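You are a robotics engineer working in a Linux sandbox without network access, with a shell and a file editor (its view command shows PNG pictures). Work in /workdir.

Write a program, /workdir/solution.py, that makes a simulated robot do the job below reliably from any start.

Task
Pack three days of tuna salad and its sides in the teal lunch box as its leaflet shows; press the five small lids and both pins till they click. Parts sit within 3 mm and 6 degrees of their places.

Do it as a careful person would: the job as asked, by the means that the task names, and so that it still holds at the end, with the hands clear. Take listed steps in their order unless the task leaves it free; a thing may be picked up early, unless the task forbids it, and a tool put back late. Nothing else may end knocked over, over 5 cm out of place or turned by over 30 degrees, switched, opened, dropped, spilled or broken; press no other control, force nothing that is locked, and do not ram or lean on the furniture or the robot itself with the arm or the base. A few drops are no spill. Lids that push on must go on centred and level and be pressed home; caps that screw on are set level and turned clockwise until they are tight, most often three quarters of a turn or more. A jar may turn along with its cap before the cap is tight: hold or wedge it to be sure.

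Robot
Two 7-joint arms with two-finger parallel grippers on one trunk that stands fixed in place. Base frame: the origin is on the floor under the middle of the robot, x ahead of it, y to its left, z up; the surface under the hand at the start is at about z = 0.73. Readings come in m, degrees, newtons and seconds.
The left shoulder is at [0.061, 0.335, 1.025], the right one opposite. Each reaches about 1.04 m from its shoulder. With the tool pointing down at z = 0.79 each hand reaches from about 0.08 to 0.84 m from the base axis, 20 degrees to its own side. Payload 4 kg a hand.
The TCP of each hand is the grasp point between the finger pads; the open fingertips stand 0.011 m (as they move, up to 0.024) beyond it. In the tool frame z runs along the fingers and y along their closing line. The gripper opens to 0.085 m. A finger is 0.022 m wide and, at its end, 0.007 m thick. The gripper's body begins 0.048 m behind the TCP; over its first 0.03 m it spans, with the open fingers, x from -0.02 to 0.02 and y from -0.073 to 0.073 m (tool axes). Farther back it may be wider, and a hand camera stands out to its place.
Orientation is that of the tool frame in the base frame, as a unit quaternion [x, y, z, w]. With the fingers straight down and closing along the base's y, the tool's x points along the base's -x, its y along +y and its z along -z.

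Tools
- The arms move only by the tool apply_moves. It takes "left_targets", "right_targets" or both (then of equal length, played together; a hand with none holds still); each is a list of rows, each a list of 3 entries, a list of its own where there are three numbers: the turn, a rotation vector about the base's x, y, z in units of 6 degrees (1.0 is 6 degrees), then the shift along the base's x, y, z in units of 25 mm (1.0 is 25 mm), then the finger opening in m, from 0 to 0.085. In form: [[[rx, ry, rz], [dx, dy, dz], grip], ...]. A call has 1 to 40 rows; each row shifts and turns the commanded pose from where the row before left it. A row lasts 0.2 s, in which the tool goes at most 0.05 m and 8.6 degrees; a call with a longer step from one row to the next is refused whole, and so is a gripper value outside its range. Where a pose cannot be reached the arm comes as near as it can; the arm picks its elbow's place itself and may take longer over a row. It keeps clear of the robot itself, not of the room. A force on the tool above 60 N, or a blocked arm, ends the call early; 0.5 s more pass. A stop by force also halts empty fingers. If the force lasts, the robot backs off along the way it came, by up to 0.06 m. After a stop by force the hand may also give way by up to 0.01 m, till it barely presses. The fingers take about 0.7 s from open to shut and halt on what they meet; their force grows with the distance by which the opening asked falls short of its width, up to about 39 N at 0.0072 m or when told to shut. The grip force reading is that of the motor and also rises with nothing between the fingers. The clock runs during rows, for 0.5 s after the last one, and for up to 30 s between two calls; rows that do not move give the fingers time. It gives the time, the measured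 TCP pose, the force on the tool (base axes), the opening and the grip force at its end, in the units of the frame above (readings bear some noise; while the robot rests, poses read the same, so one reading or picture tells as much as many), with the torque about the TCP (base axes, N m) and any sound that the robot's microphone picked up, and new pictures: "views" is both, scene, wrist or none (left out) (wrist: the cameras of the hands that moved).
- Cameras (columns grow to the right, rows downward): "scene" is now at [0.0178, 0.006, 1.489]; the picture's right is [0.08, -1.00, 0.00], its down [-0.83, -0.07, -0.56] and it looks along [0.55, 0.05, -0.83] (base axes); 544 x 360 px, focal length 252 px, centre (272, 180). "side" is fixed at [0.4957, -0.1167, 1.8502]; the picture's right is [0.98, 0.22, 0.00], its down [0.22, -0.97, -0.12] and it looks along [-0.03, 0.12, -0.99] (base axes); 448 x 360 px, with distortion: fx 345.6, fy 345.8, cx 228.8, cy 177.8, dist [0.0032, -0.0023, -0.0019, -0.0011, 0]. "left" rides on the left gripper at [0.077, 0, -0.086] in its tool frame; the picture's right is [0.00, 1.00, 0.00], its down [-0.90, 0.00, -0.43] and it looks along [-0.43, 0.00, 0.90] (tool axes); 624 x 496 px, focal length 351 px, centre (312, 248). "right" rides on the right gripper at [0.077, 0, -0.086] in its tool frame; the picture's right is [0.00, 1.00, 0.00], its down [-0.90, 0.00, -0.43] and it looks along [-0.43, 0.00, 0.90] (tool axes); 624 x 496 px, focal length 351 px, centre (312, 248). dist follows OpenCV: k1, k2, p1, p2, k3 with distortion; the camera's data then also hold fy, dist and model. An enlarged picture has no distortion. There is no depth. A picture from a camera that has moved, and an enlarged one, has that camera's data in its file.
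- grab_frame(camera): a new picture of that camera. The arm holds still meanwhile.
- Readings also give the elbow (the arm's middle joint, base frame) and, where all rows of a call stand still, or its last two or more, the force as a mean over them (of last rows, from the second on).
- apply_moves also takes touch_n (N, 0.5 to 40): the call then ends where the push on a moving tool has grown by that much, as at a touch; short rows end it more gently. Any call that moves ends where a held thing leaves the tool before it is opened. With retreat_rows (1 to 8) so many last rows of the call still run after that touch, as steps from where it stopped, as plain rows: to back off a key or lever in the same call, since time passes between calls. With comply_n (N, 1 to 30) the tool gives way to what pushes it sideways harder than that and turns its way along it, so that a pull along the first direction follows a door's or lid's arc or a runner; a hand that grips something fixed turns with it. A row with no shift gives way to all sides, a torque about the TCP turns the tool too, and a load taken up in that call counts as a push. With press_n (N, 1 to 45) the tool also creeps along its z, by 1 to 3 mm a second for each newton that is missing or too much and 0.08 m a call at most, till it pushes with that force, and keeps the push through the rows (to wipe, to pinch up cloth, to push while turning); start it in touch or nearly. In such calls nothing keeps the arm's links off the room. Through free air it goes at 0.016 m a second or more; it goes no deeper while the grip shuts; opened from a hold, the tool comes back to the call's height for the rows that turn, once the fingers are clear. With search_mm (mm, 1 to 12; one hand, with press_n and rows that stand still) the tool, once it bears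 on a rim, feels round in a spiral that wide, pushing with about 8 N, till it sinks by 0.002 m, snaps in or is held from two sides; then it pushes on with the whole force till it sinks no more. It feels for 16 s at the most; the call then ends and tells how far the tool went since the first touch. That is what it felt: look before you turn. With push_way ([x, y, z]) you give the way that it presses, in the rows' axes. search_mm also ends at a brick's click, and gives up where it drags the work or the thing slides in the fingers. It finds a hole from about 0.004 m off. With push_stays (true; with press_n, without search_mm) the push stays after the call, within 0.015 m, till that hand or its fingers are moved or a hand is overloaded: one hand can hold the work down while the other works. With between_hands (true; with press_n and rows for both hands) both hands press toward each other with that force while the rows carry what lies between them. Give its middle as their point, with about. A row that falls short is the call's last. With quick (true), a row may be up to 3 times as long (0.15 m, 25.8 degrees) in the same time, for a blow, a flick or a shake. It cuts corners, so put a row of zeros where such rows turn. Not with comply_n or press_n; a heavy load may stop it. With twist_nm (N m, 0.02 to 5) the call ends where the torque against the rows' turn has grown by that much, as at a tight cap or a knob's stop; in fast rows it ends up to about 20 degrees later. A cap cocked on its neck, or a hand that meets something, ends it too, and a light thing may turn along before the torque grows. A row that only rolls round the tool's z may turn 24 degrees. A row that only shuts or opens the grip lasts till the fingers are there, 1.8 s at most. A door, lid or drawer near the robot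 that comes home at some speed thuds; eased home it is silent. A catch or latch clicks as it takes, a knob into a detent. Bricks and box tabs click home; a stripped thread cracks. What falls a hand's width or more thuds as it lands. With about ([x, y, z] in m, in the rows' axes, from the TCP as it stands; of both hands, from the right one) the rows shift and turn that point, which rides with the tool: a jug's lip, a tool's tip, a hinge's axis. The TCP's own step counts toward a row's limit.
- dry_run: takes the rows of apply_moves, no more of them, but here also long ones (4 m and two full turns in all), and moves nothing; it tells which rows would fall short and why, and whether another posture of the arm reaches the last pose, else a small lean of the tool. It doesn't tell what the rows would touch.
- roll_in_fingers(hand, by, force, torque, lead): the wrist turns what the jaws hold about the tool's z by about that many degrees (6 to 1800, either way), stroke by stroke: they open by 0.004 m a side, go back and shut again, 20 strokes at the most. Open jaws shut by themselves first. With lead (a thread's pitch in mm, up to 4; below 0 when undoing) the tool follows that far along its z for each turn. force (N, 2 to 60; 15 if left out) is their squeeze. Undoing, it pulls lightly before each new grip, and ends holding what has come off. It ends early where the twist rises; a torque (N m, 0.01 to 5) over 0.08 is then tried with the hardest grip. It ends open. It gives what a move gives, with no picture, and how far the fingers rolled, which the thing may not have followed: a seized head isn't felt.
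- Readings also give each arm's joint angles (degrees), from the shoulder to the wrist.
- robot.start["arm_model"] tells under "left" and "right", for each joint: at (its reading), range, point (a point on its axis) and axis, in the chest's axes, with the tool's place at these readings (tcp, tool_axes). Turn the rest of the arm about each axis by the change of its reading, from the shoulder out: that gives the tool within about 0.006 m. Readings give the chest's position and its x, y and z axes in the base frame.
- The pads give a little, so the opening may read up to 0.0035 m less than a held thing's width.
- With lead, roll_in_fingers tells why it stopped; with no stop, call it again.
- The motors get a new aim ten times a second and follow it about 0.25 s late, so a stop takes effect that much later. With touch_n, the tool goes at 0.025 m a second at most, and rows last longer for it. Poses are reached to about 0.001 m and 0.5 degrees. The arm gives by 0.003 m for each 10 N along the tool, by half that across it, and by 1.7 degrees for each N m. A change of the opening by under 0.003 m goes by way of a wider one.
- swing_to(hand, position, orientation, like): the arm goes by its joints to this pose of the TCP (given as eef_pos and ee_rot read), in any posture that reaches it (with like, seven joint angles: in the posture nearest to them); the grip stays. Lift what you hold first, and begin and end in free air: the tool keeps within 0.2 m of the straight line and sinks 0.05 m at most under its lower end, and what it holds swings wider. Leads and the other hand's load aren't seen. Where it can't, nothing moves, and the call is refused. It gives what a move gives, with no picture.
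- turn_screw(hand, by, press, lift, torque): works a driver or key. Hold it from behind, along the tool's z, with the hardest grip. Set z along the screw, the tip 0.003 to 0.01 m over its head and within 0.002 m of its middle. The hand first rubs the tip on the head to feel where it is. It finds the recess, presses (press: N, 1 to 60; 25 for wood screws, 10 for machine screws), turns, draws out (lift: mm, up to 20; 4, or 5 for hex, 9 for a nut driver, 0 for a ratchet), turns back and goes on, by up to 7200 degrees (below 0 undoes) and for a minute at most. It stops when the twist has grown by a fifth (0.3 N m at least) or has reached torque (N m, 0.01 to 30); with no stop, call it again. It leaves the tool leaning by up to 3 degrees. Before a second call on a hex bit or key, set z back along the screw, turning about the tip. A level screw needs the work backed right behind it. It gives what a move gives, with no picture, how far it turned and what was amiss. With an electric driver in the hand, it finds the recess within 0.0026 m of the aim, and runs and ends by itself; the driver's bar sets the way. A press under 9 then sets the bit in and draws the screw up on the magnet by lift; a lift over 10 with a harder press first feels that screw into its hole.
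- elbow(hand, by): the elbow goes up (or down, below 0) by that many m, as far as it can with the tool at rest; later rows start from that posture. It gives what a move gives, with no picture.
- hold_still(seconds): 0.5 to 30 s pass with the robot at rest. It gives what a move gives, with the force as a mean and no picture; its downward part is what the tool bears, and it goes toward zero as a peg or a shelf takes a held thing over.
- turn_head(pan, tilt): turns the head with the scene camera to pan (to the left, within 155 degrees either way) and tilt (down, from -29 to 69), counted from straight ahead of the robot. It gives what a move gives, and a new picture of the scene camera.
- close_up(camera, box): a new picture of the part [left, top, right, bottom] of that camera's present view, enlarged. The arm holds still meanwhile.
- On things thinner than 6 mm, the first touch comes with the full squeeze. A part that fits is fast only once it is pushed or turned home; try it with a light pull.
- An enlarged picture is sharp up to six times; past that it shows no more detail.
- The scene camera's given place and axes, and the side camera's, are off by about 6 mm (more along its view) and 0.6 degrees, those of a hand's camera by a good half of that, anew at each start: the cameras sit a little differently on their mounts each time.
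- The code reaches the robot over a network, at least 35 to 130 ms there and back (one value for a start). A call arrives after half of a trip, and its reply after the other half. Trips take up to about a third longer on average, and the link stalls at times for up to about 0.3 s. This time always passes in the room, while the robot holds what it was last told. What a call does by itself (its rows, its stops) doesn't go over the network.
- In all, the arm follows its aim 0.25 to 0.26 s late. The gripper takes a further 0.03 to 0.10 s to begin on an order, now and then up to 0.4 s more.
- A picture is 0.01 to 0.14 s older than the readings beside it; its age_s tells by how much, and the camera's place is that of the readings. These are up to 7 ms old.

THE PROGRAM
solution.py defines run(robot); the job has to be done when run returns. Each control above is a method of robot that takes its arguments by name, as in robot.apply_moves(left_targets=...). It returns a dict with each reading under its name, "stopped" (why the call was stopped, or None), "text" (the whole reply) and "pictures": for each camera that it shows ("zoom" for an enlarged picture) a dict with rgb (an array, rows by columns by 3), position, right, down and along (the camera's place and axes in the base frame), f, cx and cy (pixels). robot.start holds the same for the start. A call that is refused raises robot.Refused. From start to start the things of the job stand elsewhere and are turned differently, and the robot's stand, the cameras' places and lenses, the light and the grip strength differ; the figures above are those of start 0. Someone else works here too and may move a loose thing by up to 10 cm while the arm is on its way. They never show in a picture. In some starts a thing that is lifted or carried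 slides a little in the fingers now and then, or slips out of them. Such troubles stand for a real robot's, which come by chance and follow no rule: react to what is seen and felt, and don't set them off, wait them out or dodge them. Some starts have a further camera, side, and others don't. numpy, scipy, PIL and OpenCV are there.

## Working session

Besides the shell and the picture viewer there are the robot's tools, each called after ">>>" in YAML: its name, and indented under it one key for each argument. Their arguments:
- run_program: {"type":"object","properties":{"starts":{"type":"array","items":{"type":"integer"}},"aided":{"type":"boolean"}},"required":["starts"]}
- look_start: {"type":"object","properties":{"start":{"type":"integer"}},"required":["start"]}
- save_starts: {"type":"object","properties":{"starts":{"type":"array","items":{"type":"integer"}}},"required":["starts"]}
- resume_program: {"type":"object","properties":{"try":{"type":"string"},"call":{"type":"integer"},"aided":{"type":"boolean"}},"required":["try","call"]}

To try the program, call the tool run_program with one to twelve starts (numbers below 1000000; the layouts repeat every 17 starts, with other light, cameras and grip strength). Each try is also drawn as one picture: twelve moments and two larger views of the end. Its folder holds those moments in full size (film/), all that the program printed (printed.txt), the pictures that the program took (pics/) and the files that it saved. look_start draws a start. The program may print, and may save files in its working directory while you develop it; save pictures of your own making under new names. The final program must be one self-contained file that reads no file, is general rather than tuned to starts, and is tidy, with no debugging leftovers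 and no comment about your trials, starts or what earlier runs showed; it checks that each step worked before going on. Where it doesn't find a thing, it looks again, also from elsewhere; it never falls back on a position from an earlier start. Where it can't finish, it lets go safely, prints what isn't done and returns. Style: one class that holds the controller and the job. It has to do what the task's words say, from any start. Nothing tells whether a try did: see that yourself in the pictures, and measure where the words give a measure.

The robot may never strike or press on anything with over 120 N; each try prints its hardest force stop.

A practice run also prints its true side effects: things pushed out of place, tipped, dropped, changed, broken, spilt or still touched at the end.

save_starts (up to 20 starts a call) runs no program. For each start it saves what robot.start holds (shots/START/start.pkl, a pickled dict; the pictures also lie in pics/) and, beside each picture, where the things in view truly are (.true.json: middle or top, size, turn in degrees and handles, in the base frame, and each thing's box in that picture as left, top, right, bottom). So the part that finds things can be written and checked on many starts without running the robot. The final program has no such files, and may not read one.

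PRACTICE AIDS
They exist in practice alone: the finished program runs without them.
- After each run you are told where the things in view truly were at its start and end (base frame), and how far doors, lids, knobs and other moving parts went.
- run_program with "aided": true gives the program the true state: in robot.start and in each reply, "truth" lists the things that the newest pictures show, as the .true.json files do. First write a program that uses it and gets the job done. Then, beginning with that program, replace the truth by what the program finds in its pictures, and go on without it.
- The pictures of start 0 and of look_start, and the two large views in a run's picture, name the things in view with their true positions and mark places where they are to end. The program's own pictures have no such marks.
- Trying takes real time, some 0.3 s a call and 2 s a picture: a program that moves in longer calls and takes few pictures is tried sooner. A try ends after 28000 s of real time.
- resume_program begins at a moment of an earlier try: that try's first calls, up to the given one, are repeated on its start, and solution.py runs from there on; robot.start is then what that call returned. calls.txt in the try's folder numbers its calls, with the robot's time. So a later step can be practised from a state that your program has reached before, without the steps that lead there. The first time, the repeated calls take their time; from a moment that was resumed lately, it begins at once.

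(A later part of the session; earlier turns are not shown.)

>>> run_program:
  starts: [3,5,6,7,10,11,12,14,15,16,8,13]
  aided: true

```text
start 3: the program ran to its end; ended at 718 s after 349 calls; force stops 0; side effects: none; picture: runs/019_start3/film.png
truly, at the start (base frame, m): teal lunch box middle [0.598, 0.209, 0.771], turned -90.0 degrees; ice pack middle [0.484, 0.233, 0.764], turned -90.0 degrees; tuna salad tub middle [0.648, 0.024, 0.762], turned -90.0 degrees; tuna salad tub middle [0.648, -0.064, 0.762], turned -90.0 degrees; tuna salad tub middle [0.749, -0.157, 0.75], turned 167.0 degrees; green upper tier middle [0.619, 0.484, 0.765], turned -90.0 degrees; tier divider middle [0.386, 0.238, 0.765], turned 0.0 degrees; tier divider middle [0.426, 0.238, 0.765], turned 0.0 degrees; mayonnaise pot middle [0.468, -0.184, 0.759], turned 14.0 degrees; mustard pot middle [0.578, -0.06, 0.759], turned 58.0 degrees; diced celery pot middle [0.669, -0.147, 0.759], turned 170.0 degrees; diced onion pot middle [0.407, -0.251, 0.747], turned -126.0 degrees; cracker stack middle [0.428, 0.108, 0.761], turned -90.0 degrees; lunch box lid middle [0.447, 0.483, 0.758], turned -90.0 degrees; salad tub lid middle [0.556, 0.023, 0.747], turned -90.0 degrees; salad tub lid middle [0.493, -0.297, 0.735], turned -18.0 degrees
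truly, at the end (base frame, m): teal lunch box middle [0.598, 0.208, 0.771], turned -90.0 degrees; ice pack middle [0.636, 0.208, 0.769], turned -90.0 degrees; tuna salad tub middle [0.574, 0.271, 0.767], turned -53.0 degrees; tuna salad tub middle [0.575, 0.208, 0.767], turned -56.0 degrees; tuna salad tub middle [0.574, 0.145, 0.767], turned -39.0 degrees; green upper tier middle [0.599, 0.208, 0.817], turned -90.0 degrees; tier divider middle [0.599, 0.176, 0.819], turned 90.0 degrees; tier divider middle [0.599, 0.241, 0.819], turned 90.0 degrees; mayonnaise pot middle [0.629, 0.274, 0.817], turned -175.0 degrees; mustard pot middle [0.568, 0.275, 0.817], turned -149.0 degrees; diced onion pot middle [0.568, 0.142, 0.817], turned -44.0 degrees; cracker stack middle [0.598, 0.208, 0.819], turned -90.0 degrees; lunch box lid middle [0.599, 0.209, 0.851], turned -90.0 degrees; salad tub lid middle [0.574, 0.271, 0.787], turned -44.0 degrees; salad tub lid middle [0.574, 0.145, 0.787], turned -54.0 degrees; salad tub lid middle [0.575, 0.208, 0.787], turned -131.0 degrees
Trying again: the celery isn't where it was.
The lunch box is packed and pinned shut.

start 5: the program ran to its end; ended at 498 s after 216 calls; force stops 0; side effects: none; picture: runs/019_start5/film.png
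truly, at the start (base frame, m): teal lunch box middle [0.64, 0.153, 0.771], turned -89.0 degrees; ice pack middle [0.525, 0.177, 0.764], turned -89.0 degrees; tuna salad tub middle [0.69, -0.19, 0.762], turned -61.0 degrees; tuna salad tub middle [0.589, -0.14, 0.762], turned -179.0 degrees; tuna salad tub middle [0.524, -0.23, 0.762], turned -65.0 degrees; green upper tier middle [0.659, 0.428, 0.765], turned -89.0 degrees; tier divider middle [0.427, 0.181, 0.765], turned 1.0 degrees; tier divider middle [0.467, 0.181, 0.765], turned 1.0 degrees; mayonnaise pot middle [0.441, -0.209, 0.759], turned 179.0 degrees; mustard pot middle [0.497, -0.036, 0.759], turned 48.0 degrees; diced celery pot middle [0.703, -0.074, 0.759], turned -131.0 degrees; diced onion pot middle [0.784, -0.135, 0.746], turned 95.0 degrees; cracker stack middle [0.471, 0.052, 0.761], turned -89.0 degrees; lunch box lid middle [0.484, 0.461, 0.758], turned -90.0 degrees; salad tub lid middle [0.662, -0.306, 0.735], turned -45.0 degrees; salad tub lid middle [0.592, -0.062, 0.747], turned -86.0 degrees
truly, at the end (base frame, m): teal lunch box middle [0.641, 0.154, 0.771], turned -90.0 degrees; ice pack middle [0.679, 0.154, 0.769], turned -90.0 degrees; tuna salad tub middle [0.617, 0.154, 0.767], turned 30.0 degrees; tuna salad tub middle [0.617, 0.217, 0.767], turned -34.0 degrees; tuna salad tub middle [0.618, 0.089, 0.767], turned -118.0 degrees; green upper tier middle [0.641, 0.153, 0.817], turned -90.0 degrees; tier divider middle [0.427, 0.181, 0.765], turned 1.0 degrees; tier divider middle [0.467, 0.181, 0.765], turned 1.0 degrees; mayonnaise pot middle [0.672, 0.219, 0.817], turned -10.0 degrees; mustard pot middle [0.61, 0.219, 0.817], turned 129.0 degrees; diced celery pot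 middle [0.703, -0.074, 0.759], turned -131.0 degrees; diced onion pot middle [0.784, -0.135, 0.746], turned 95.0 degrees; cracker stack middle [0.471, 0.052, 0.761], turned -89.0 degrees; lunch box lid middle [0.484, 0.461, 0.758], turned -90.0 degrees; salad tub lid middle [0.617, 0.154, 0.787], turned -90.0 degrees; salad tub lid middle [0.617, 0.217, 0.787], turned -41.0 degrees
Trying again: the ice pack isn't where it was.
Stopped: there is no way to grip the onion. Not done: onion, celery, divider, divider, crackers, box lid, pin, pin.

start 6: the program ran to its end; ended at 751 s after 347 calls; force stops 0; side effects: none; picture: runs/019_start6/film.png
truly, at the start (base frame, m): teal lunch box middle [0.594, 0.161, 0.771], turned -89.0 degrees; ice pack middle [0.479, 0.183, 0.764], turned -89.0 degrees; tuna salad tub middle [0.648, -0.023, 0.762], turned -89.0 degrees; tuna salad tub middle [0.745, -0.117, 0.75], turned 24.0 degrees; tuna salad tub middle [0.595, -0.229, 0.762], turned -39.0 degrees; green upper tier middle [0.632, 0.509, 0.765], turned 175.0 degrees; tier divider middle [0.381, 0.186, 0.765], turned 1.0 degrees; tier divider middle [0.421, 0.187, 0.765], turned 1.0 degrees; mayonnaise pot middle [0.454, -0.062, 0.759], turned -39.0 degrees; mustard pot middle [0.681, -0.29, 0.747], turned -10.0 degrees; diced celery pot middle [0.495, -0.292, 0.747], turned -163.0 degrees; diced onion pot middle [0.657, -0.097, 0.759], turned -135.0 degrees; cracker stack middle [0.454, 0.069, 0.761], turned 99.0 degrees; lunch box lid middle [0.396, 0.501, 0.757], turned 94.0 degrees; salad tub lid middle [0.556, -0.025, 0.747], turned -89.0 degrees; salad tub lid middle [0.559, -0.113, 0.747], turned -89.0 degrees
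truly, at the end (base frame, m): teal lunch box middle [0.593, 0.161, 0.771], turned -89.0 degrees; ice pack middle [0.631, 0.161, 0.769], turned -89.0 degrees; tuna salad tub middle [0.569, 0.223, 0.767], turned -24.0 degrees; tuna salad tub middle [0.569, 0.161, 0.767], turned 63.0 degrees; tuna salad tub middle [0.572, 0.098, 0.767], turned 71.0 degrees; green upper tier middle [0.594, 0.161, 0.817], turned 91.0 degrees; tier divider middle [0.594, 0.128, 0.819], turned 91.0 degrees; tier divider middle [0.593, 0.193, 0.819], turned 91.0 degrees; mayonnaise pot middle [0.623, 0.228, 0.817], turned 68.0 degrees; mustard pot middle [0.562, 0.226, 0.817], turned -53.0 degrees; diced celery pot middle [0.626, 0.095, 0.817], turned -161.0 degrees; diced onion pot middle [0.564, 0.094, 0.817], turned -98.0 degrees; cracker stack middle [0.593, 0.16, 0.819], turned 92.0 degrees; lunch box lid middle [0.594, 0.16, 0.851], turned 91.0 degrees; salad tub lid middle [0.569, 0.223, 0.787], turned 66.0 degrees; salad tub lid middle [0.569, 0.161, 0.787], turned 66.0 degrees
Trying again: the tub isn't where it was.
The lunch box is packed and pinned shut.

start 7: the program ran to its end; ended at 727 s after 342 calls; force stops 0; side effects: none; picture: runs/019_start7/film.png
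truly, at the start (base frame, m): teal lunch box middle [0.6, 0.196, 0.771], turned -90.0 degrees; ice pack middle [0.486, 0.221, 0.764], turned -90.0 degrees; tuna salad tub middle [0.636, -0.052, 0.762], turned -19.0 degrees; tuna salad tub middle [0.733, -0.101, 0.75], turned 173.0 degrees; tuna salad tub middle [0.736, -0.18, 0.75], turned -110.0 degrees; green upper tier middle [0.622, 0.471, 0.765], turned -90.0 degrees; tier divider middle [0.388, 0.226, 0.765], turned 0.0 degrees; tier divider middle [0.428, 0.226, 0.765], turned 0.0 degrees; mayonnaise pot middle [0.443, -0.092, 0.759], turned 148.0 degrees; mustard pot middle [0.537, -0.175, 0.759], turned 91.0 degrees; diced celery pot middle [0.362, -0.232, 0.747], turned -114.0 degrees; diced onion pot middle [0.582, -0.261, 0.747], turned 5.0 degrees; cracker stack middle [0.43, 0.096, 0.761], turned -90.0 degrees; lunch box lid middle [0.42, 0.552, 0.757], turned -83.0 degrees; salad tub lid middle [0.515, -0.007, 0.747], turned 137.0 degrees; salad tub lid middle [0.372, -0.085, 0.747], turned -6.0 degrees
truly, at the end (base frame, m): teal lunch box middle [0.599, 0.196, 0.771], turned -90.0 degrees; ice pack middle [0.637, 0.196, 0.769], turned -90.0 degrees; tuna salad tub middle [0.574, 0.259, 0.767], turned 53.0 degrees; tuna salad tub middle [0.575, 0.196, 0.767], turned -105.0 degrees; tuna salad tub middle [0.575, 0.132, 0.767], turned 53.0 degrees; green upper tier middle [0.599, 0.197, 0.817], turned -90.0 degrees; tier divider middle [0.599, 0.229, 0.819], turned -90.0 degrees; tier divider middle [0.6, 0.164, 0.819], turned -90.0 degrees; mayonnaise pot middle [0.631, 0.263, 0.817], turned -41.0 degrees; mustard pot middle [0.568, 0.262, 0.817], turned -72.0 degrees; diced celery pot middle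 [0.631, 0.131, 0.817], turned -43.0 degrees; diced onion pot middle [0.568, 0.131, 0.817], turned -174.0 degrees; cracker stack middle [0.6, 0.197, 0.819], turned -90.0 degrees; lunch box lid middle [0.599, 0.197, 0.851], turned -90.0 degrees; salad tub lid middle [0.574, 0.259, 0.787], turned -70.0 degrees; salad tub lid middle [0.575, 0.196, 0.787], turned 157.0 degrees
The lunch box is packed and pinned shut.

start 10: the program ran to its end; ended at 498 s after 241 calls; force stops 0; side effects: none; picture: runs/019_start10/film.png
truly, at the start (base frame, m): teal lunch box middle [0.502, 0.245, 0.771], turned -90.0 degrees; ice pack middle [0.388, 0.27, 0.764], turned -90.0 degrees; tuna salad tub middle [0.638, -0.021, 0.756], turned -160.0 degrees; tuna salad tub middle [0.54, 0.068, 0.762], turned -2.0 degrees; tuna salad tub middle [0.471, -0.021, 0.762], turned -35.0 degrees; green upper tier middle [0.524, 0.52, 0.765], turned -90.0 degrees; tier divider middle [0.29, 0.275, 0.765], turned 0.0 degrees; tier divider middle [0.33, 0.275, 0.765], turned 0.0 degrees; mayonnaise pot middle [0.366, 0.078, 0.759], turned -122.0 degrees; mustard pot middle [0.375, -0.063, 0.759], turned 144.0 degrees; diced celery pot middle [0.33, -0.204, 0.747], turned 131.0 degrees; diced onion pot middle [0.399, -0.209, 0.747], turned -11.0 degrees; cracker stack middle [0.332, 0.145, 0.761], turned -90.0 degrees; lunch box lid middle [0.352, 0.52, 0.758], turned -90.0 degrees; salad tub lid middle [0.46, 0.06, 0.747], turned -90.0 degrees; salad tub lid middle [0.758, -0.069, 0.735], turned 3.0 degrees
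truly, at the end (base frame, m): teal lunch box middle [0.502, 0.245, 0.771], turned -90.0 degrees; ice pack middle [0.54, 0.246, 0.769], turned -90.0 degrees; tuna salad tub middle [0.479, 0.182, 0.767], turned -91.0 degrees; tuna salad tub middle [0.478, 0.309, 0.767], turned 44.0 degrees; tuna salad tub middle [0.478, 0.244, 0.767], turned 30.0 degrees; green upper tier middle [0.502, 0.245, 0.817], turned -90.0 degrees; tier divider middle [0.29, 0.275, 0.765], turned 0.0 degrees; tier divider middle [0.33, 0.275, 0.765], turned 0.0 degrees; mayonnaise pot middle [0.533, 0.311, 0.817], turned -76.0 degrees; mustard pot middle [0.471, 0.311, 0.817], turned -46.0 degrees; diced celery pot middle [0.533, 0.179, 0.817], turned -157.0 degrees; diced onion pot middle [0.47, 0.179, 0.817], turned 62.0 degrees; cracker stack middle [0.332, 0.145, 0.761], turned -90.0 degrees; lunch box lid middle [0.352, 0.52, 0.758], turned -90.0 degrees; salad tub lid middle [0.478, 0.309, 0.787], turned -45.0 degrees; salad tub lid middle [0.478, 0.244, 0.787], turned 49.0 degrees
Trying again: the tub isn't where it was.
Stopped: there is no way to grip the divider. Not done: divider, divider, crackers, box lid, pin, pin.

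start 11: the program ran to its end; ended at 661 s after 315 calls; force stops 0; side effects: none; picture: runs/019_start11/film.png
truly, at the start (base frame, m): teal lunch box middle [0.602, 0.245, 0.771], turned -90.0 degrees; ice pack middle [0.488, 0.27, 0.764], turned -90.0 degrees; tuna salad tub middle [0.745, -0.147, 0.75], turned -175.0 degrees; tuna salad tub middle [0.652, -0.028, 0.762], turned -90.0 degrees; tuna salad tub middle [0.652, -0.116, 0.762], turned -90.0 degrees; green upper tier middle [0.624, 0.52, 0.765], turned -90.0 degrees; tier divider middle [0.39, 0.275, 0.765], turned 0.0 degrees; tier divider middle [0.43, 0.275, 0.765], turned 0.0 degrees; mayonnaise pot middle [0.612, 0.072, 0.759], turned 30.0 degrees; mustard pot middle [0.373, -0.192, 0.747], turned 13.0 degrees; diced celery pot middle [0.618, -0.188, 0.747], turned 86.0 degrees; diced onion pot middle [0.529, -0.19, 0.747], turned 21.0 degrees; cracker stack middle [0.432, 0.145, 0.761], turned -90.0 degrees; lunch box lid middle [0.452, 0.52, 0.758], turned -90.0 degrees; salad tub lid middle [0.455, -0.123, 0.747], turned 16.0 degrees; salad tub lid middle [0.56, -0.028, 0.747], turned -90.0 degrees
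truly, at the end (base frame, m): teal lunch box middle [0.603, 0.245, 0.771], turned -90.0 degrees; ice pack middle [0.64, 0.244, 0.769], turned -90.0 degrees; tuna salad tub middle [0.579, 0.181, 0.767], turned -121.0 degrees; tuna salad tub middle [0.578, 0.308, 0.767], turned -17.0 degrees; tuna salad tub middle [0.579, 0.244, 0.767], turned -99.0 degrees; green upper tier middle [0.603, 0.245, 0.817], turned -90.0 degrees; tier divider middle [0.603, 0.212, 0.819], turned 90.0 degrees; tier divider middle [0.603, 0.278, 0.819], turned 90.0 degrees; mayonnaise pot middle [0.635, 0.31, 0.817], turned 174.0 degrees; mustard pot middle [0.573, 0.311, 0.817], turned -167.0 degrees; diced celery pot middle [0.634, 0.179, 0.817], turned 77.0 degrees; diced onion pot middle [0.572, 0.178, 0.817], turned 120.0 degrees; cracker stack middle [0.604, 0.245, 0.819], turned -90.0 degrees; lunch box lid middle [0.604, 0.245, 0.851], turned -90.0 degrees; salad tub lid middle [0.579, 0.181, 0.787], turned -173.0 degrees; salad tub lid middle [0.578, 0.308, 0.787], turned -45.0 degrees
The lunch box is packed and pinned shut.

start 12: the program ran to its end; ended at 208 s after 84 calls; force stops 0; side effects: none; picture: runs/019_start12/film.png
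truly, at the start (base frame, m): teal lunch box middle [0.552, 0.145, 0.771], turned -90.0 degrees; ice pack middle [0.438, 0.17, 0.764], turned -90.0 degrees; tuna salad tub middle [0.602, -0.04, 0.762], turned -90.0 degrees; tuna salad tub middle [0.63, -0.12, 0.762], turned 24.0 degrees; tuna salad tub middle [0.684, -0.247, 0.756], turned -28.0 degrees; green upper tier middle [0.574, 0.42, 0.765], turned -90.0 degrees; tier divider middle [0.34, 0.175, 0.765], turned 0.0 degrees; tier divider middle [0.38, 0.175, 0.765], turned 0.0 degrees; mayonnaise pot middle [0.41, -0.082, 0.759], turned 2.0 degrees; mustard pot middle [0.353, -0.226, 0.759], turned -109.0 degrees; diced celery pot middle [0.55, -0.289, 0.747], turned -114.0 degrees; diced onion pot middle [0.432, -0.231, 0.759], turned -90.0 degrees; cracker stack middle [0.382, 0.045, 0.761], turned -90.0 degrees; lunch box lid middle [0.402, 0.42, 0.758], turned -90.0 degrees; salad tub lid middle [0.507, -0.057, 0.747], turned -70.0 degrees; salad tub lid middle [0.42, -0.319, 0.735], turned -61.0 degrees
truly, at the end (base frame, m): teal lunch box middle [0.552, 0.145, 0.771], turned -90.0 degrees; ice pack middle [0.458, 0.193, 0.764], turned -92.0 degrees; tuna salad tub middle [0.602, -0.04, 0.762], turned -90.0 degrees; tuna salad tub middle [0.63, -0.12, 0.762], turned 24.0 degrees; tuna salad tub middle [0.684, -0.247, 0.756], turned -28.0 degrees; green upper tier middle [0.574, 0.42, 0.765], turned -90.0 degrees; tier divider middle [0.34, 0.175, 0.765], turned 0.0 degrees; tier divider middle [0.38, 0.175, 0.765], turned 0.0 degrees; mayonnaise pot middle [0.41, -0.082, 0.759], turned 2.0 degrees; mustard pot middle [0.353, -0.226, 0.759], turned -109.0 degrees; diced celery pot middle [0.55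, -0.289, 0.747], turned -114.0 degrees; diced onion pot middle [0.432, -0.231, 0.759], turned -90.0 degrees; cracker stack middle [0.382, 0.045, 0.761], turned -90.0 degrees; lunch box lid middle [0.402, 0.42, 0.758], turned -90.0 degrees; salad tub lid middle [0.507, -0.057, 0.747], turned -70.0 degrees; salad tub lid middle [0.42, -0.319, 0.735], turned -61.0 degrees
Trying again: the ice pack isn't where it was.
Trying again: the fingers didn't get hold of the ice pack.
Trying again: the fingers didn't get hold of the ice pack.
Trying again: the fingers didn't get hold of the ice pack.
Trying again: the fingers didn't get hold of the ice pack.
Trying again: the fingers didn't get hold of the ice pack.
Stopped: the ice pack couldn't be put in its place. Not done: ice pack, tub, tub, tub, orange lid, orange lid, orange lid, tier, mustard, mayonnaise, red lid, red lid, on

start 14: the program ran to its end; ended at 768 s after 357 calls; force stops 0; side effects: none; picture: runs/019_start14/film.png
truly, at the start (base frame, m): teal lunch box middle [0.543, 0.2, 0.771], turned -91.0 degrees; ice pack middle [0.429, 0.226, 0.764], turned -91.0 degrees; tuna salad tub middle [0.591, 0.014, 0.762], turned -91.0 degrees; tuna salad tub middle [0.624, -0.063, 0.762], turned -107.0 degrees; tuna salad tub middle [0.314, -0.159, 0.762], turned 56.0 degrees; green upper tier middle [0.568, 0.475, 0.765], turned -91.0 degrees; tier divider middle [0.331, 0.233, 0.765], turned -1.0 degrees; tier divider middle [0.371, 0.232, 0.765], turned -1.0 degrees; mayonnaise pot middle [0.421, 0.029, 0.759], turned -91.0 degrees; mustard pot middle [0.558, -0.226, 0.747], turned 100.0 degrees; diced celery pot middle [0.636, -0.2, 0.759], turned 117.0 degrees; diced onion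 pot middle [0.486, -0.277, 0.747], turned 82.0 degrees; cracker stack middle [0.372, 0.102, 0.761], turned -91.0 degrees; lunch box lid middle [0.396, 0.477, 0.758], turned -91.0 degrees; salad tub lid middle [0.499, 0.015, 0.747], turned -91.0 degrees; salad tub lid middle [0.469, -0.067, 0.747], turned 10.0 degrees
truly, at the end (base frame, m): teal lunch box middle [0.543, 0.2, 0.771], turned -91.0 degrees; ice pack middle [0.58, 0.199, 0.769], turned -91.0 degrees; tuna salad tub middle [0.519, 0.263, 0.767], turned -46.0 degrees; tuna salad tub middle [0.519, 0.2, 0.767], turned -27.0 degrees; tuna salad tub middle [0.519, 0.138, 0.767], turned 127.0 degrees; green upper tier middle [0.544, 0.2, 0.817], turned -91.0 degrees; tier divider middle [0.544, 0.233, 0.819], turned -91.0 degrees; tier divider middle [0.543, 0.167, 0.819], turned 89.0 degrees; mayonnaise pot middle [0.575, 0.266, 0.817], turned 71.0 degrees; mustard pot middle [0.513, 0.267, 0.817], turned -171.0 degrees; diced onion pot middle [0.512, 0.134, 0.817], turned -82.0 degrees; cracker stack middle [0.544, 0.201, 0.819], turned -91.0 degrees; lunch box lid middle [0.544, 0.2, 0.851], turned -91.0 degrees; salad tub lid middle [0.519, 0.263, 0.787], turned -46.0 degrees; salad tub lid middle [0.519, 0.2, 0.787], turned 72.0 degrees; salad tub lid middle [0.519, 0.138, 0.787], turned -29.0 degrees
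Trying again: the ice pack isn't where it was.
Trying again: the tier slipped out of the fingers.
The lunch box is packed and pinned shut.

start 15: the program ran to its end; ended at 824 s after 371 calls; force stops 0; side effects: none; picture: runs/019_start15/film.png
truly, at the start (base frame, m): teal lunch box middle [0.604, 0.137, 0.771], turned -90.0 degrees; ice pack middle [0.49, 0.163, 0.764], turned -90.0 degrees; tuna salad tub middle [0.479, -0.079, 0.762], turned -175.0 degrees; tuna salad tub middle [0.742, -0.137, 0.75], turned 77.0 degrees; tuna salad tub middle [0.58, -0.165, 0.762], turned 120.0 degrees; green upper tier middle [0.627, 0.412, 0.765], turned -90.0 degrees; tier divider middle [0.392, 0.168, 0.765], turned 0.0 degrees; tier divider middle [0.432, 0.168, 0.765], turned 0.0 degrees; mayonnaise pot middle [0.67, -0.12, 0.759], turned 114.0 degrees; mustard pot middle [0.751, -0.208, 0.747], turned 101.0 degrees; diced celery pot middle [0.496, -0.198, 0.759], turned 104.0 degrees; diced onion pot middle [0.584, -0.294, 0.747], turned 138.0 degrees; cracker stack middle [0.434, 0.038, 0.761], turned -90.0 degrees; lunch box lid middle [0.455, 0.413, 0.758], turned -90.0 degrees; salad tub lid middle [0.569, -0.05, 0.747], turned -152.0 degrees; salad tub lid middle [0.397, -0.151, 0.747], turned 81.0 degrees
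truly, at the end (base frame, m): teal lunch box middle [0.605, 0.137, 0.771], turned -90.0 degrees; ice pack middle [0.642, 0.137, 0.769], turned -91.0 degrees; tuna salad tub middle [0.582, 0.2, 0.767], turned -166.0 degrees; tuna salad tub middle [0.581, 0.136, 0.767], turned 158.0 degrees; tuna salad tub middle [0.581, 0.075, 0.767], turned -141.0 degrees; green upper tier middle [0.605, 0.138, 0.817], turned -90.0 degrees; tier divider middle [0.606, 0.171, 0.819], turned 90.0 degrees; tier divider middle [0.606, 0.105, 0.819], turned 90.0 degrees; mayonnaise pot middle [0.637, 0.204, 0.817], turned -173.0 degrees; mustard pot middle [0.575, 0.204, 0.817], turned -92.0 degrees; diced celery pot middle [0.636, 0.072, 0.817], turned -175.0 degrees; diced onion pot middle [0.574, 0.073, 0.817], turned -34.0 degrees; cracker stack middle [0.606, 0.137, 0.819], turned -91.0 degrees; lunch box lid middle [0.605, 0.138, 0.851], turned -90.0 degrees; salad tub lid middle [0.582, 0.2, 0.787], turned -107.0 degrees; salad tub lid middle [0.581, 0.136, 0.787], turned -117.0 degrees
Trying again: the orange lid isn't where it was.
The lunch box is packed and pinned shut.

start 16: the program ran to its end; ended at 789 s after 364 calls; force stops 0; side effects: none; picture: runs/019_start16/film.png
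truly, at the start (base frame, m): teal lunch box middle [0.552, 0.195, 0.771], turned -90.0 degrees; ice pack middle [0.427, 0.211, 0.764], turned -87.0 degrees; tuna salad tub middle [0.592, 0.027, 0.762], turned -66.0 degrees; tuna salad tub middle [0.307, -0.21, 0.758], turned -125.0 degrees; tuna salad tub middle [0.685, -0.196, 0.75], turned 1.0 degrees; green upper tier middle [0.574, 0.47, 0.765], turned -90.0 degrees; tier divider middle [0.34, 0.225, 0.765], turned 0.0 degrees; tier divider middle [0.38, 0.225, 0.765], turned 0.0 degrees; mayonnaise pot middle [0.411, 0.039, 0.759], turned 63.0 degrees; mustard pot middle [0.437, -0.268, 0.747], turned 69.0 degrees; diced celery pot middle [0.596, -0.162, 0.759], turned -41.0 degrees; diced onion pot middle [0.474, 0.023, 0.759], turned -55.0 degrees; cracker stack middle [0.382, 0.095, 0.761], turned -90.0 degrees; lunch box lid middle [0.383, 0.525, 0.758], turned -77.0 degrees; salad tub lid middle [0.614, -0.092, 0.747], turned -90.0 degrees; salad tub lid middle [0.51, -0.078, 0.747], turned -90.0 degrees
truly, at the end (base frame, m): teal lunch box middle [0.553, 0.195, 0.771], turned -90.0 degrees; ice pack middle [0.59, 0.196, 0.769], turned -90.0 degrees; tuna salad tub middle [0.529, 0.258, 0.767], turned -21.0 degrees; tuna salad tub middle [0.528, 0.133, 0.767], turned -165.0 degrees; tuna salad tub middle [0.528, 0.196, 0.767], turned 91.0 degrees; green upper tier middle [0.553, 0.195, 0.817], turned -90.0 degrees; tier divider middle [0.554, 0.163, 0.819], turned -90.0 degrees; tier divider middle [0.553, 0.228, 0.819], turned 90.0 degrees; mayonnaise pot middle [0.585, 0.261, 0.817], turned 161.0 degrees; mustard pot middle [0.523, 0.261, 0.817], turned -139.0 degrees; diced celery pot middle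 [0.584, 0.129, 0.817], turned -23.0 degrees; diced onion pot middle [0.523, 0.13, 0.817], turned -11.0 degrees; cracker stack middle [0.553, 0.195, 0.819], turned -90.0 degrees; lunch box lid middle [0.553, 0.195, 0.851], turned -90.0 degrees; salad tub lid middle [0.528, 0.196, 0.787], turned 90.0 degrees; salad tub lid middle [0.529, 0.258, 0.787], turned -36.0 degrees
The lunch box is packed and pinned shut.

start 8: the program ran to its end; ended at 1189 s after 646 calls; force stops 0; side effects: none; picture: runs/019_start8/film.png
truly, at the start (base frame, m): teal lunch box middle [0.679, 0.128, 0.771], turned -87.0 degrees; ice pack middle [0.527, 0.132, 0.764], turned -90.0 degrees; tuna salad tub middle [0.721, -0.097, 0.762], turned -172.0 degrees; tuna salad tub middle [0.522, -0.371, 0.75], turned 156.0 degrees; tuna salad tub middle [0.775, -0.18, 0.756], turned -50.0 degrees; green upper tier middle [0.661, 0.383, 0.765], turned -90.0 degrees; tier divider middle [0.429, 0.136, 0.765], turned 0.0 degrees; tier divider middle [0.469, 0.137, 0.765], turned 0.0 degrees; mayonnaise pot middle [0.526, -0.075, 0.759], turned 127.0 degrees; mustard pot middle [0.435, -0.364, 0.747], turned 93.0 degrees; diced celery pot middle [0.708, -0.349, 0.746], turned -178.0 degrees; diced onion pot middle [0.643, -0.24, 0.759], turned -1.0 degrees; cracker stack middle [0.471, 0.007, 0.761], turned -90.0 degrees; lunch box lid middle [0.489, 0.382, 0.758], turned -90.0 degrees; salad tub lid middle [0.6, -0.078, 0.747], turned -90.0 degrees; salad tub lid middle [0.6, -0.166, 0.747], turned -90.0 degrees
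truly, at the end (base frame, m): teal lunch box middle [0.68, 0.128, 0.771], turned -87.0 degrees; ice pack middle [0.718, 0.13, 0.769], turned -87.0 degrees; tuna salad tub middle [0.652, 0.189, 0.767], turned -124.0 degrees; tuna salad tub middle [0.659, 0.063, 0.767], turned -4.0 degrees; tuna salad tub middle [0.655, 0.126, 0.767], turned -89.0 degrees; green upper tier middle [0.68, 0.128, 0.817], turned -87.0 degrees; tier divider middle [0.682, 0.095, 0.819], turned -87.0 degrees; tier divider middle [0.678, 0.16, 0.819], turned -87.0 degrees; mayonnaise pot middle [0.707, 0.195, 0.817], turned -67.0 degrees; mustard pot middle [0.645, 0.192, 0.817], turned -147.0 degrees; diced celery pot middle [0.714, 0.063, 0.817], turned -138.0 degrees; diced onion pot middle [0.652, 0.06, 0.817], turned 3.0 degrees; cracker stack middle [0.68, 0.127, 0.819], turned -87.0 degrees; lunch box lid middle [0.68, 0.128, 0.851], turned -87.0 degrees; salad tub lid middle [0.652, 0.189, 0.787], turned -42.0 degrees; salad tub lid middle [0.655, 0.126, 0.787], turned -131.0 degrees
Trying again: the box lid doesn't go into its place.
Trying again: the box lid doesn't go into its place.
Trying again: the box lid doesn't go into its place.
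Trying again: the box lid doesn't go into its place.
The lunch box is packed and pinned shut.

start 13: the program ran to its end; ended at 682 s after 325 calls; force stops 0; side effects: none; picture: runs/019_start13/film.png
truly, at the start (base frame, m): teal lunch box middle [0.551, 0.294, 0.771], turned -90.0 degrees; ice pack middle [0.437, 0.318, 0.764], turned -90.0 degrees; tuna salad tub middle [0.69, 0.008, 0.75], turned -2.0 degrees; tuna salad tub middle [0.566, 0.041, 0.762], turned 111.0 degrees; tuna salad tub middle [0.689, -0.067, 0.75], turned 7.0 degrees; green upper tier middle [0.572, 0.569, 0.765], turned -90.0 degrees; tier divider middle [0.339, 0.322, 0.765], turned 0.0 degrees; tier divider middle [0.379, 0.323, 0.765], turned 0.0 degrees; mayonnaise pot middle [0.486, 0.096, 0.759], turned 75.0 degrees; mustard pot middle [0.425, 0.089, 0.759], turned -64.0 degrees; diced celery pot middle [0.583, -0.096, 0.759], turned 44.0 degrees; diced onion pot middle [0.387, -0.164, 0.747], turned -156.0 degrees; cracker stack middle [0.382, 0.193, 0.761], turned -90.0 degrees; lunch box lid middle [0.377, 0.575, 0.758], turned -83.0 degrees; salad tub lid middle [0.428, -0.019, 0.747], turned 1.0 degrees; salad tub lid middle [0.316, -0.087, 0.745], turned -79.0 degrees
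truly, at the end (base frame, m): teal lunch box middle [0.551, 0.294, 0.771], turned -90.0 degrees; ice pack middle [0.589, 0.293, 0.769], turned -90.0 degrees; tuna salad tub middle [0.527, 0.293, 0.767], turned 124.0 degrees; tuna salad tub middle [0.527, 0.357, 0.767], turned 156.0 degrees; tuna salad tub middle [0.527, 0.23, 0.767], turned 53.0 degrees; green upper tier middle [0.551, 0.294, 0.817], turned -90.0 degrees; tier divider middle [0.55, 0.261, 0.819], turned -90.0 degrees; tier divider middle [0.55, 0.327, 0.819], turned -90.0 degrees; mayonnaise pot middle [0.581, 0.36, 0.817], turned -132.0 degrees; mustard pot middle [0.519, 0.36, 0.817], turned -19.0 degrees; diced celery pot middle [0.583, 0.228, 0.817], turned 98.0 degrees; diced onion pot middle [0.52, 0.228, 0.817], turned -84.0 degrees; cracker stack middle [0.551, 0.294, 0.819], turned -89.0 degrees; lunch box lid middle [0.551, 0.294, 0.851], turned -90.0 degrees; salad tub lid middle [0.527, 0.357, 0.787], turned 56.0 degrees; salad tub lid middle [0.527, 0.23, 0.787], turned -7.0 degrees
The lunch box is packed and pinned shut.
```

```bash
cd /workdir; mkdir -p bak && cp dev/p1_shapes.py bak/p1_019.py && cp dev/p2_vision.py bak/p2_019.py && cp dev/p3_job.py bak/p3_019.py; W=200 dev/lg runs/019_start12 | head -60; dev/an runs/019_start5 runs/019_start10
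```

```text
#0 identify 172s tub [0.678, -0.247, 0.737] t17 err [0.2, 0.3, 0.3]; box [0.552, 0.145, 0.742] t0 err [-0.2, 0.3, -0.4]; tier [0.574, 0.42, 0.742] t0 err [-0.1, 0.2, 0.2]; box lid [0.402, 0.42, 0.742]
mapped 50.2 9227 (np.float64(0.73), np.float64(0.742))
STEP ice pack t=50 call 33
  plan ice pack left [0.438, 0.173, 0.792] h-90 l10 -> [0.589, 0.148, 0.797] h-90 l10 FINAL (0.8s) t=50
   #2 refit ice pack sure 0.26 like 0.07 d [0.6, 0.7, 0.0] tilt 0.9 
!! Trying again: the ice pack isn't where it was.
    sightings upright ['1.34 [0.458, 0.193, 0.742] t0']
    sightings fallen []
#3 identify 132s ice pack [0.458, 0.193, 0.742] t0 err [0.3, -0.3, -0.2]
  plan ice pack left [0.458, 0.195, 0.792] h-92 l10 -> [0.589, 0.148, 0.797] h-90 l10 FINAL (0.1s) t=112
   #4 refit ice pack sure 0.92 like 0.99 d [-0.1, 0.4, 0.0] tilt 0.1 err [0.2, 0.1, -0.2]
      call 55 row 6 (left hand): TOUCH F [-0.2, 0.7, 0.7]
!! Trying again: the fingers didn't get hold of the ice pack.
  plan ice pack left [0.458, 0.196, 0.792] h-92 l10 -> [0.589, 0.148, 0.797] h-90 l10 FINAL (0.1s) t=147
   #5 refit ice pack sure 0.91 like 0.99 d [0.3, -0.1, -0.0] tilt 0.3 err [0.6, 0.2, -0.2]
      call 59 row 6 (left hand): TOUCH F [-0.1, 0.4, 0.5]
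!! Trying again: the fingers didn't get hold of the ice pack.
  plan ice pack left [0.459, 0.196, 0.792] h-92 l10 -> [0.589, 0.148, 0.797] h-90 l10 FINAL (0.2s) t=152
   #6 refit ice pack sure 0.92 like 0.99 d [-0.2, -0.0, -0.1] tilt 0.3 err [0.4, 0.3, -0.2]
      call 63 row 6 (left hand): TOUCH F [-0.7, 1.6, 0.0]
!! Trying again: the fingers didn't get hold of the ice pack.
  plan ice pack right [0.458, 0.191, 0.792] h88 l10 -> [0.589, 0.143, 0.797] h90 l10 FINAL (0.2s) t=157
   #7 refit ice pack sure 0.95 like 0.79 d [-0.0, 0.0, -0.1] tilt 0.2 err [0.4, 0.4, -0.2]
      call 68 row 6 (right hand): TOUCH F [-0.5, -0.1, 0.4]
!! Trying again: the fingers didn't get hold of the ice pack.
  plan ice pack left [0.458, 0.193, 0.792] h88 l0 -> [0.589, 0.145, 0.797] h90 l0 FINAL (0.2s) t=170
   #8 refit ice pack sure 0.95 like 0.99 d [-0.0, -0.9, 0.0] tilt 0.1 err [0.3, -0.5, -0.2]
      call 73 row 6 (left hand): TOUCH F [0.2, -0.2, 0.3]
!! Trying again: the fingers didn't get hold of the ice pack.
  plan ice pack left [0.458, 0.195, 0.792] h-92 l10 -> [0.589, 0.148, 0.797] h-90 l10 FINAL (0.1s) t=181
   #9 refit ice pack sure 0.91 like 0.99 d [-0.1, 0.5, -0.1] tilt 0.2 err [0.3, 0.1, -0.2]
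      call 77 row 6 (left hand): TOUCH F [-0.1, 0.1, -0.2]
!! Trying again: the fingers didn't get hold of the ice pack.
  plan ice pack right [0.458, 0.19, 0.792] h88 l10 -> [0.589, 0.143, 0.797] h90 l10 FINAL (0.3s) t=191
   #10 refit ice pack sure 0.95 like 0.98 d [0.1, -0.1, -0.2] tilt 0.3 err [0.4, 0.1, -0.2]
      call 82 row 6 (right hand): TOUCH F [-0.3, -0.6, 0.7]
!! Trying again: the fingers didn't get hold of the ice pack.
!! Stopped: the ice pack couldn't be put in its place. Not done: ice pack, tub, tub, tub, orange lid, orange lid, orange lid, tier, mustard, mayonnaise, red lid, red lid, onion, celery, divider, divid
END t=208 pictures 32 cpu 105
== runs/019_start5
#0 identify 224s onion [0.767, -0.136, 0.744] t82 err [0.2, 0.3, 0.6]; box [0.64, 0.153, 0.742] t0 err [-0.2, 0.2, -0.4]; tier [0.659, 0.428, 0.742] t0 err [0.1, 0.3, 0.2]; bo
STEP ice pack t=56 call 33
   #2 refit ice pack sure 0.09 like 0.12 d [1.4, 0.2, 0.0] tilt 0.5 
!! Trying again: the ice pack isn't where it was.
#3 identify 93s ice pack [0.546, 0.271, 0.742] t0 err [-0.2, 0.3, -0.2]
STEP onion t=483 call 215
!! Stopped: there is no way to grip the onion. Not done: onion, celery, divider, divider, crackers, box lid, pin, pin.
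== runs/019_start10
#0 identify 245s red lid [0.266, -0.169, 0.736] t19 ; tub [0.632, -0.021, 0.737] t16 err [-0.2, -0.1, 0.4]; box [0.502, 0.245, 0.742] t0 err [0.1, -0.2, -0.4]; tier [0.524, 0.
STEP tub t=158 call 73
   #17 refit tub sure 0.05 like 0.00 d [0.5, -0.6, -0.1] tilt 15.6 
!! Trying again: the tub isn't where it was.
#18 identify 6s tub [0.675, -0.077, 0.73] t0 err [0.4, -0.5, 0.5]
STEP divider t=494 call 240
!! Stopped: there is no way to grip the divider. Not done: divider, divider, crackers, box lid, pin, pin.
```

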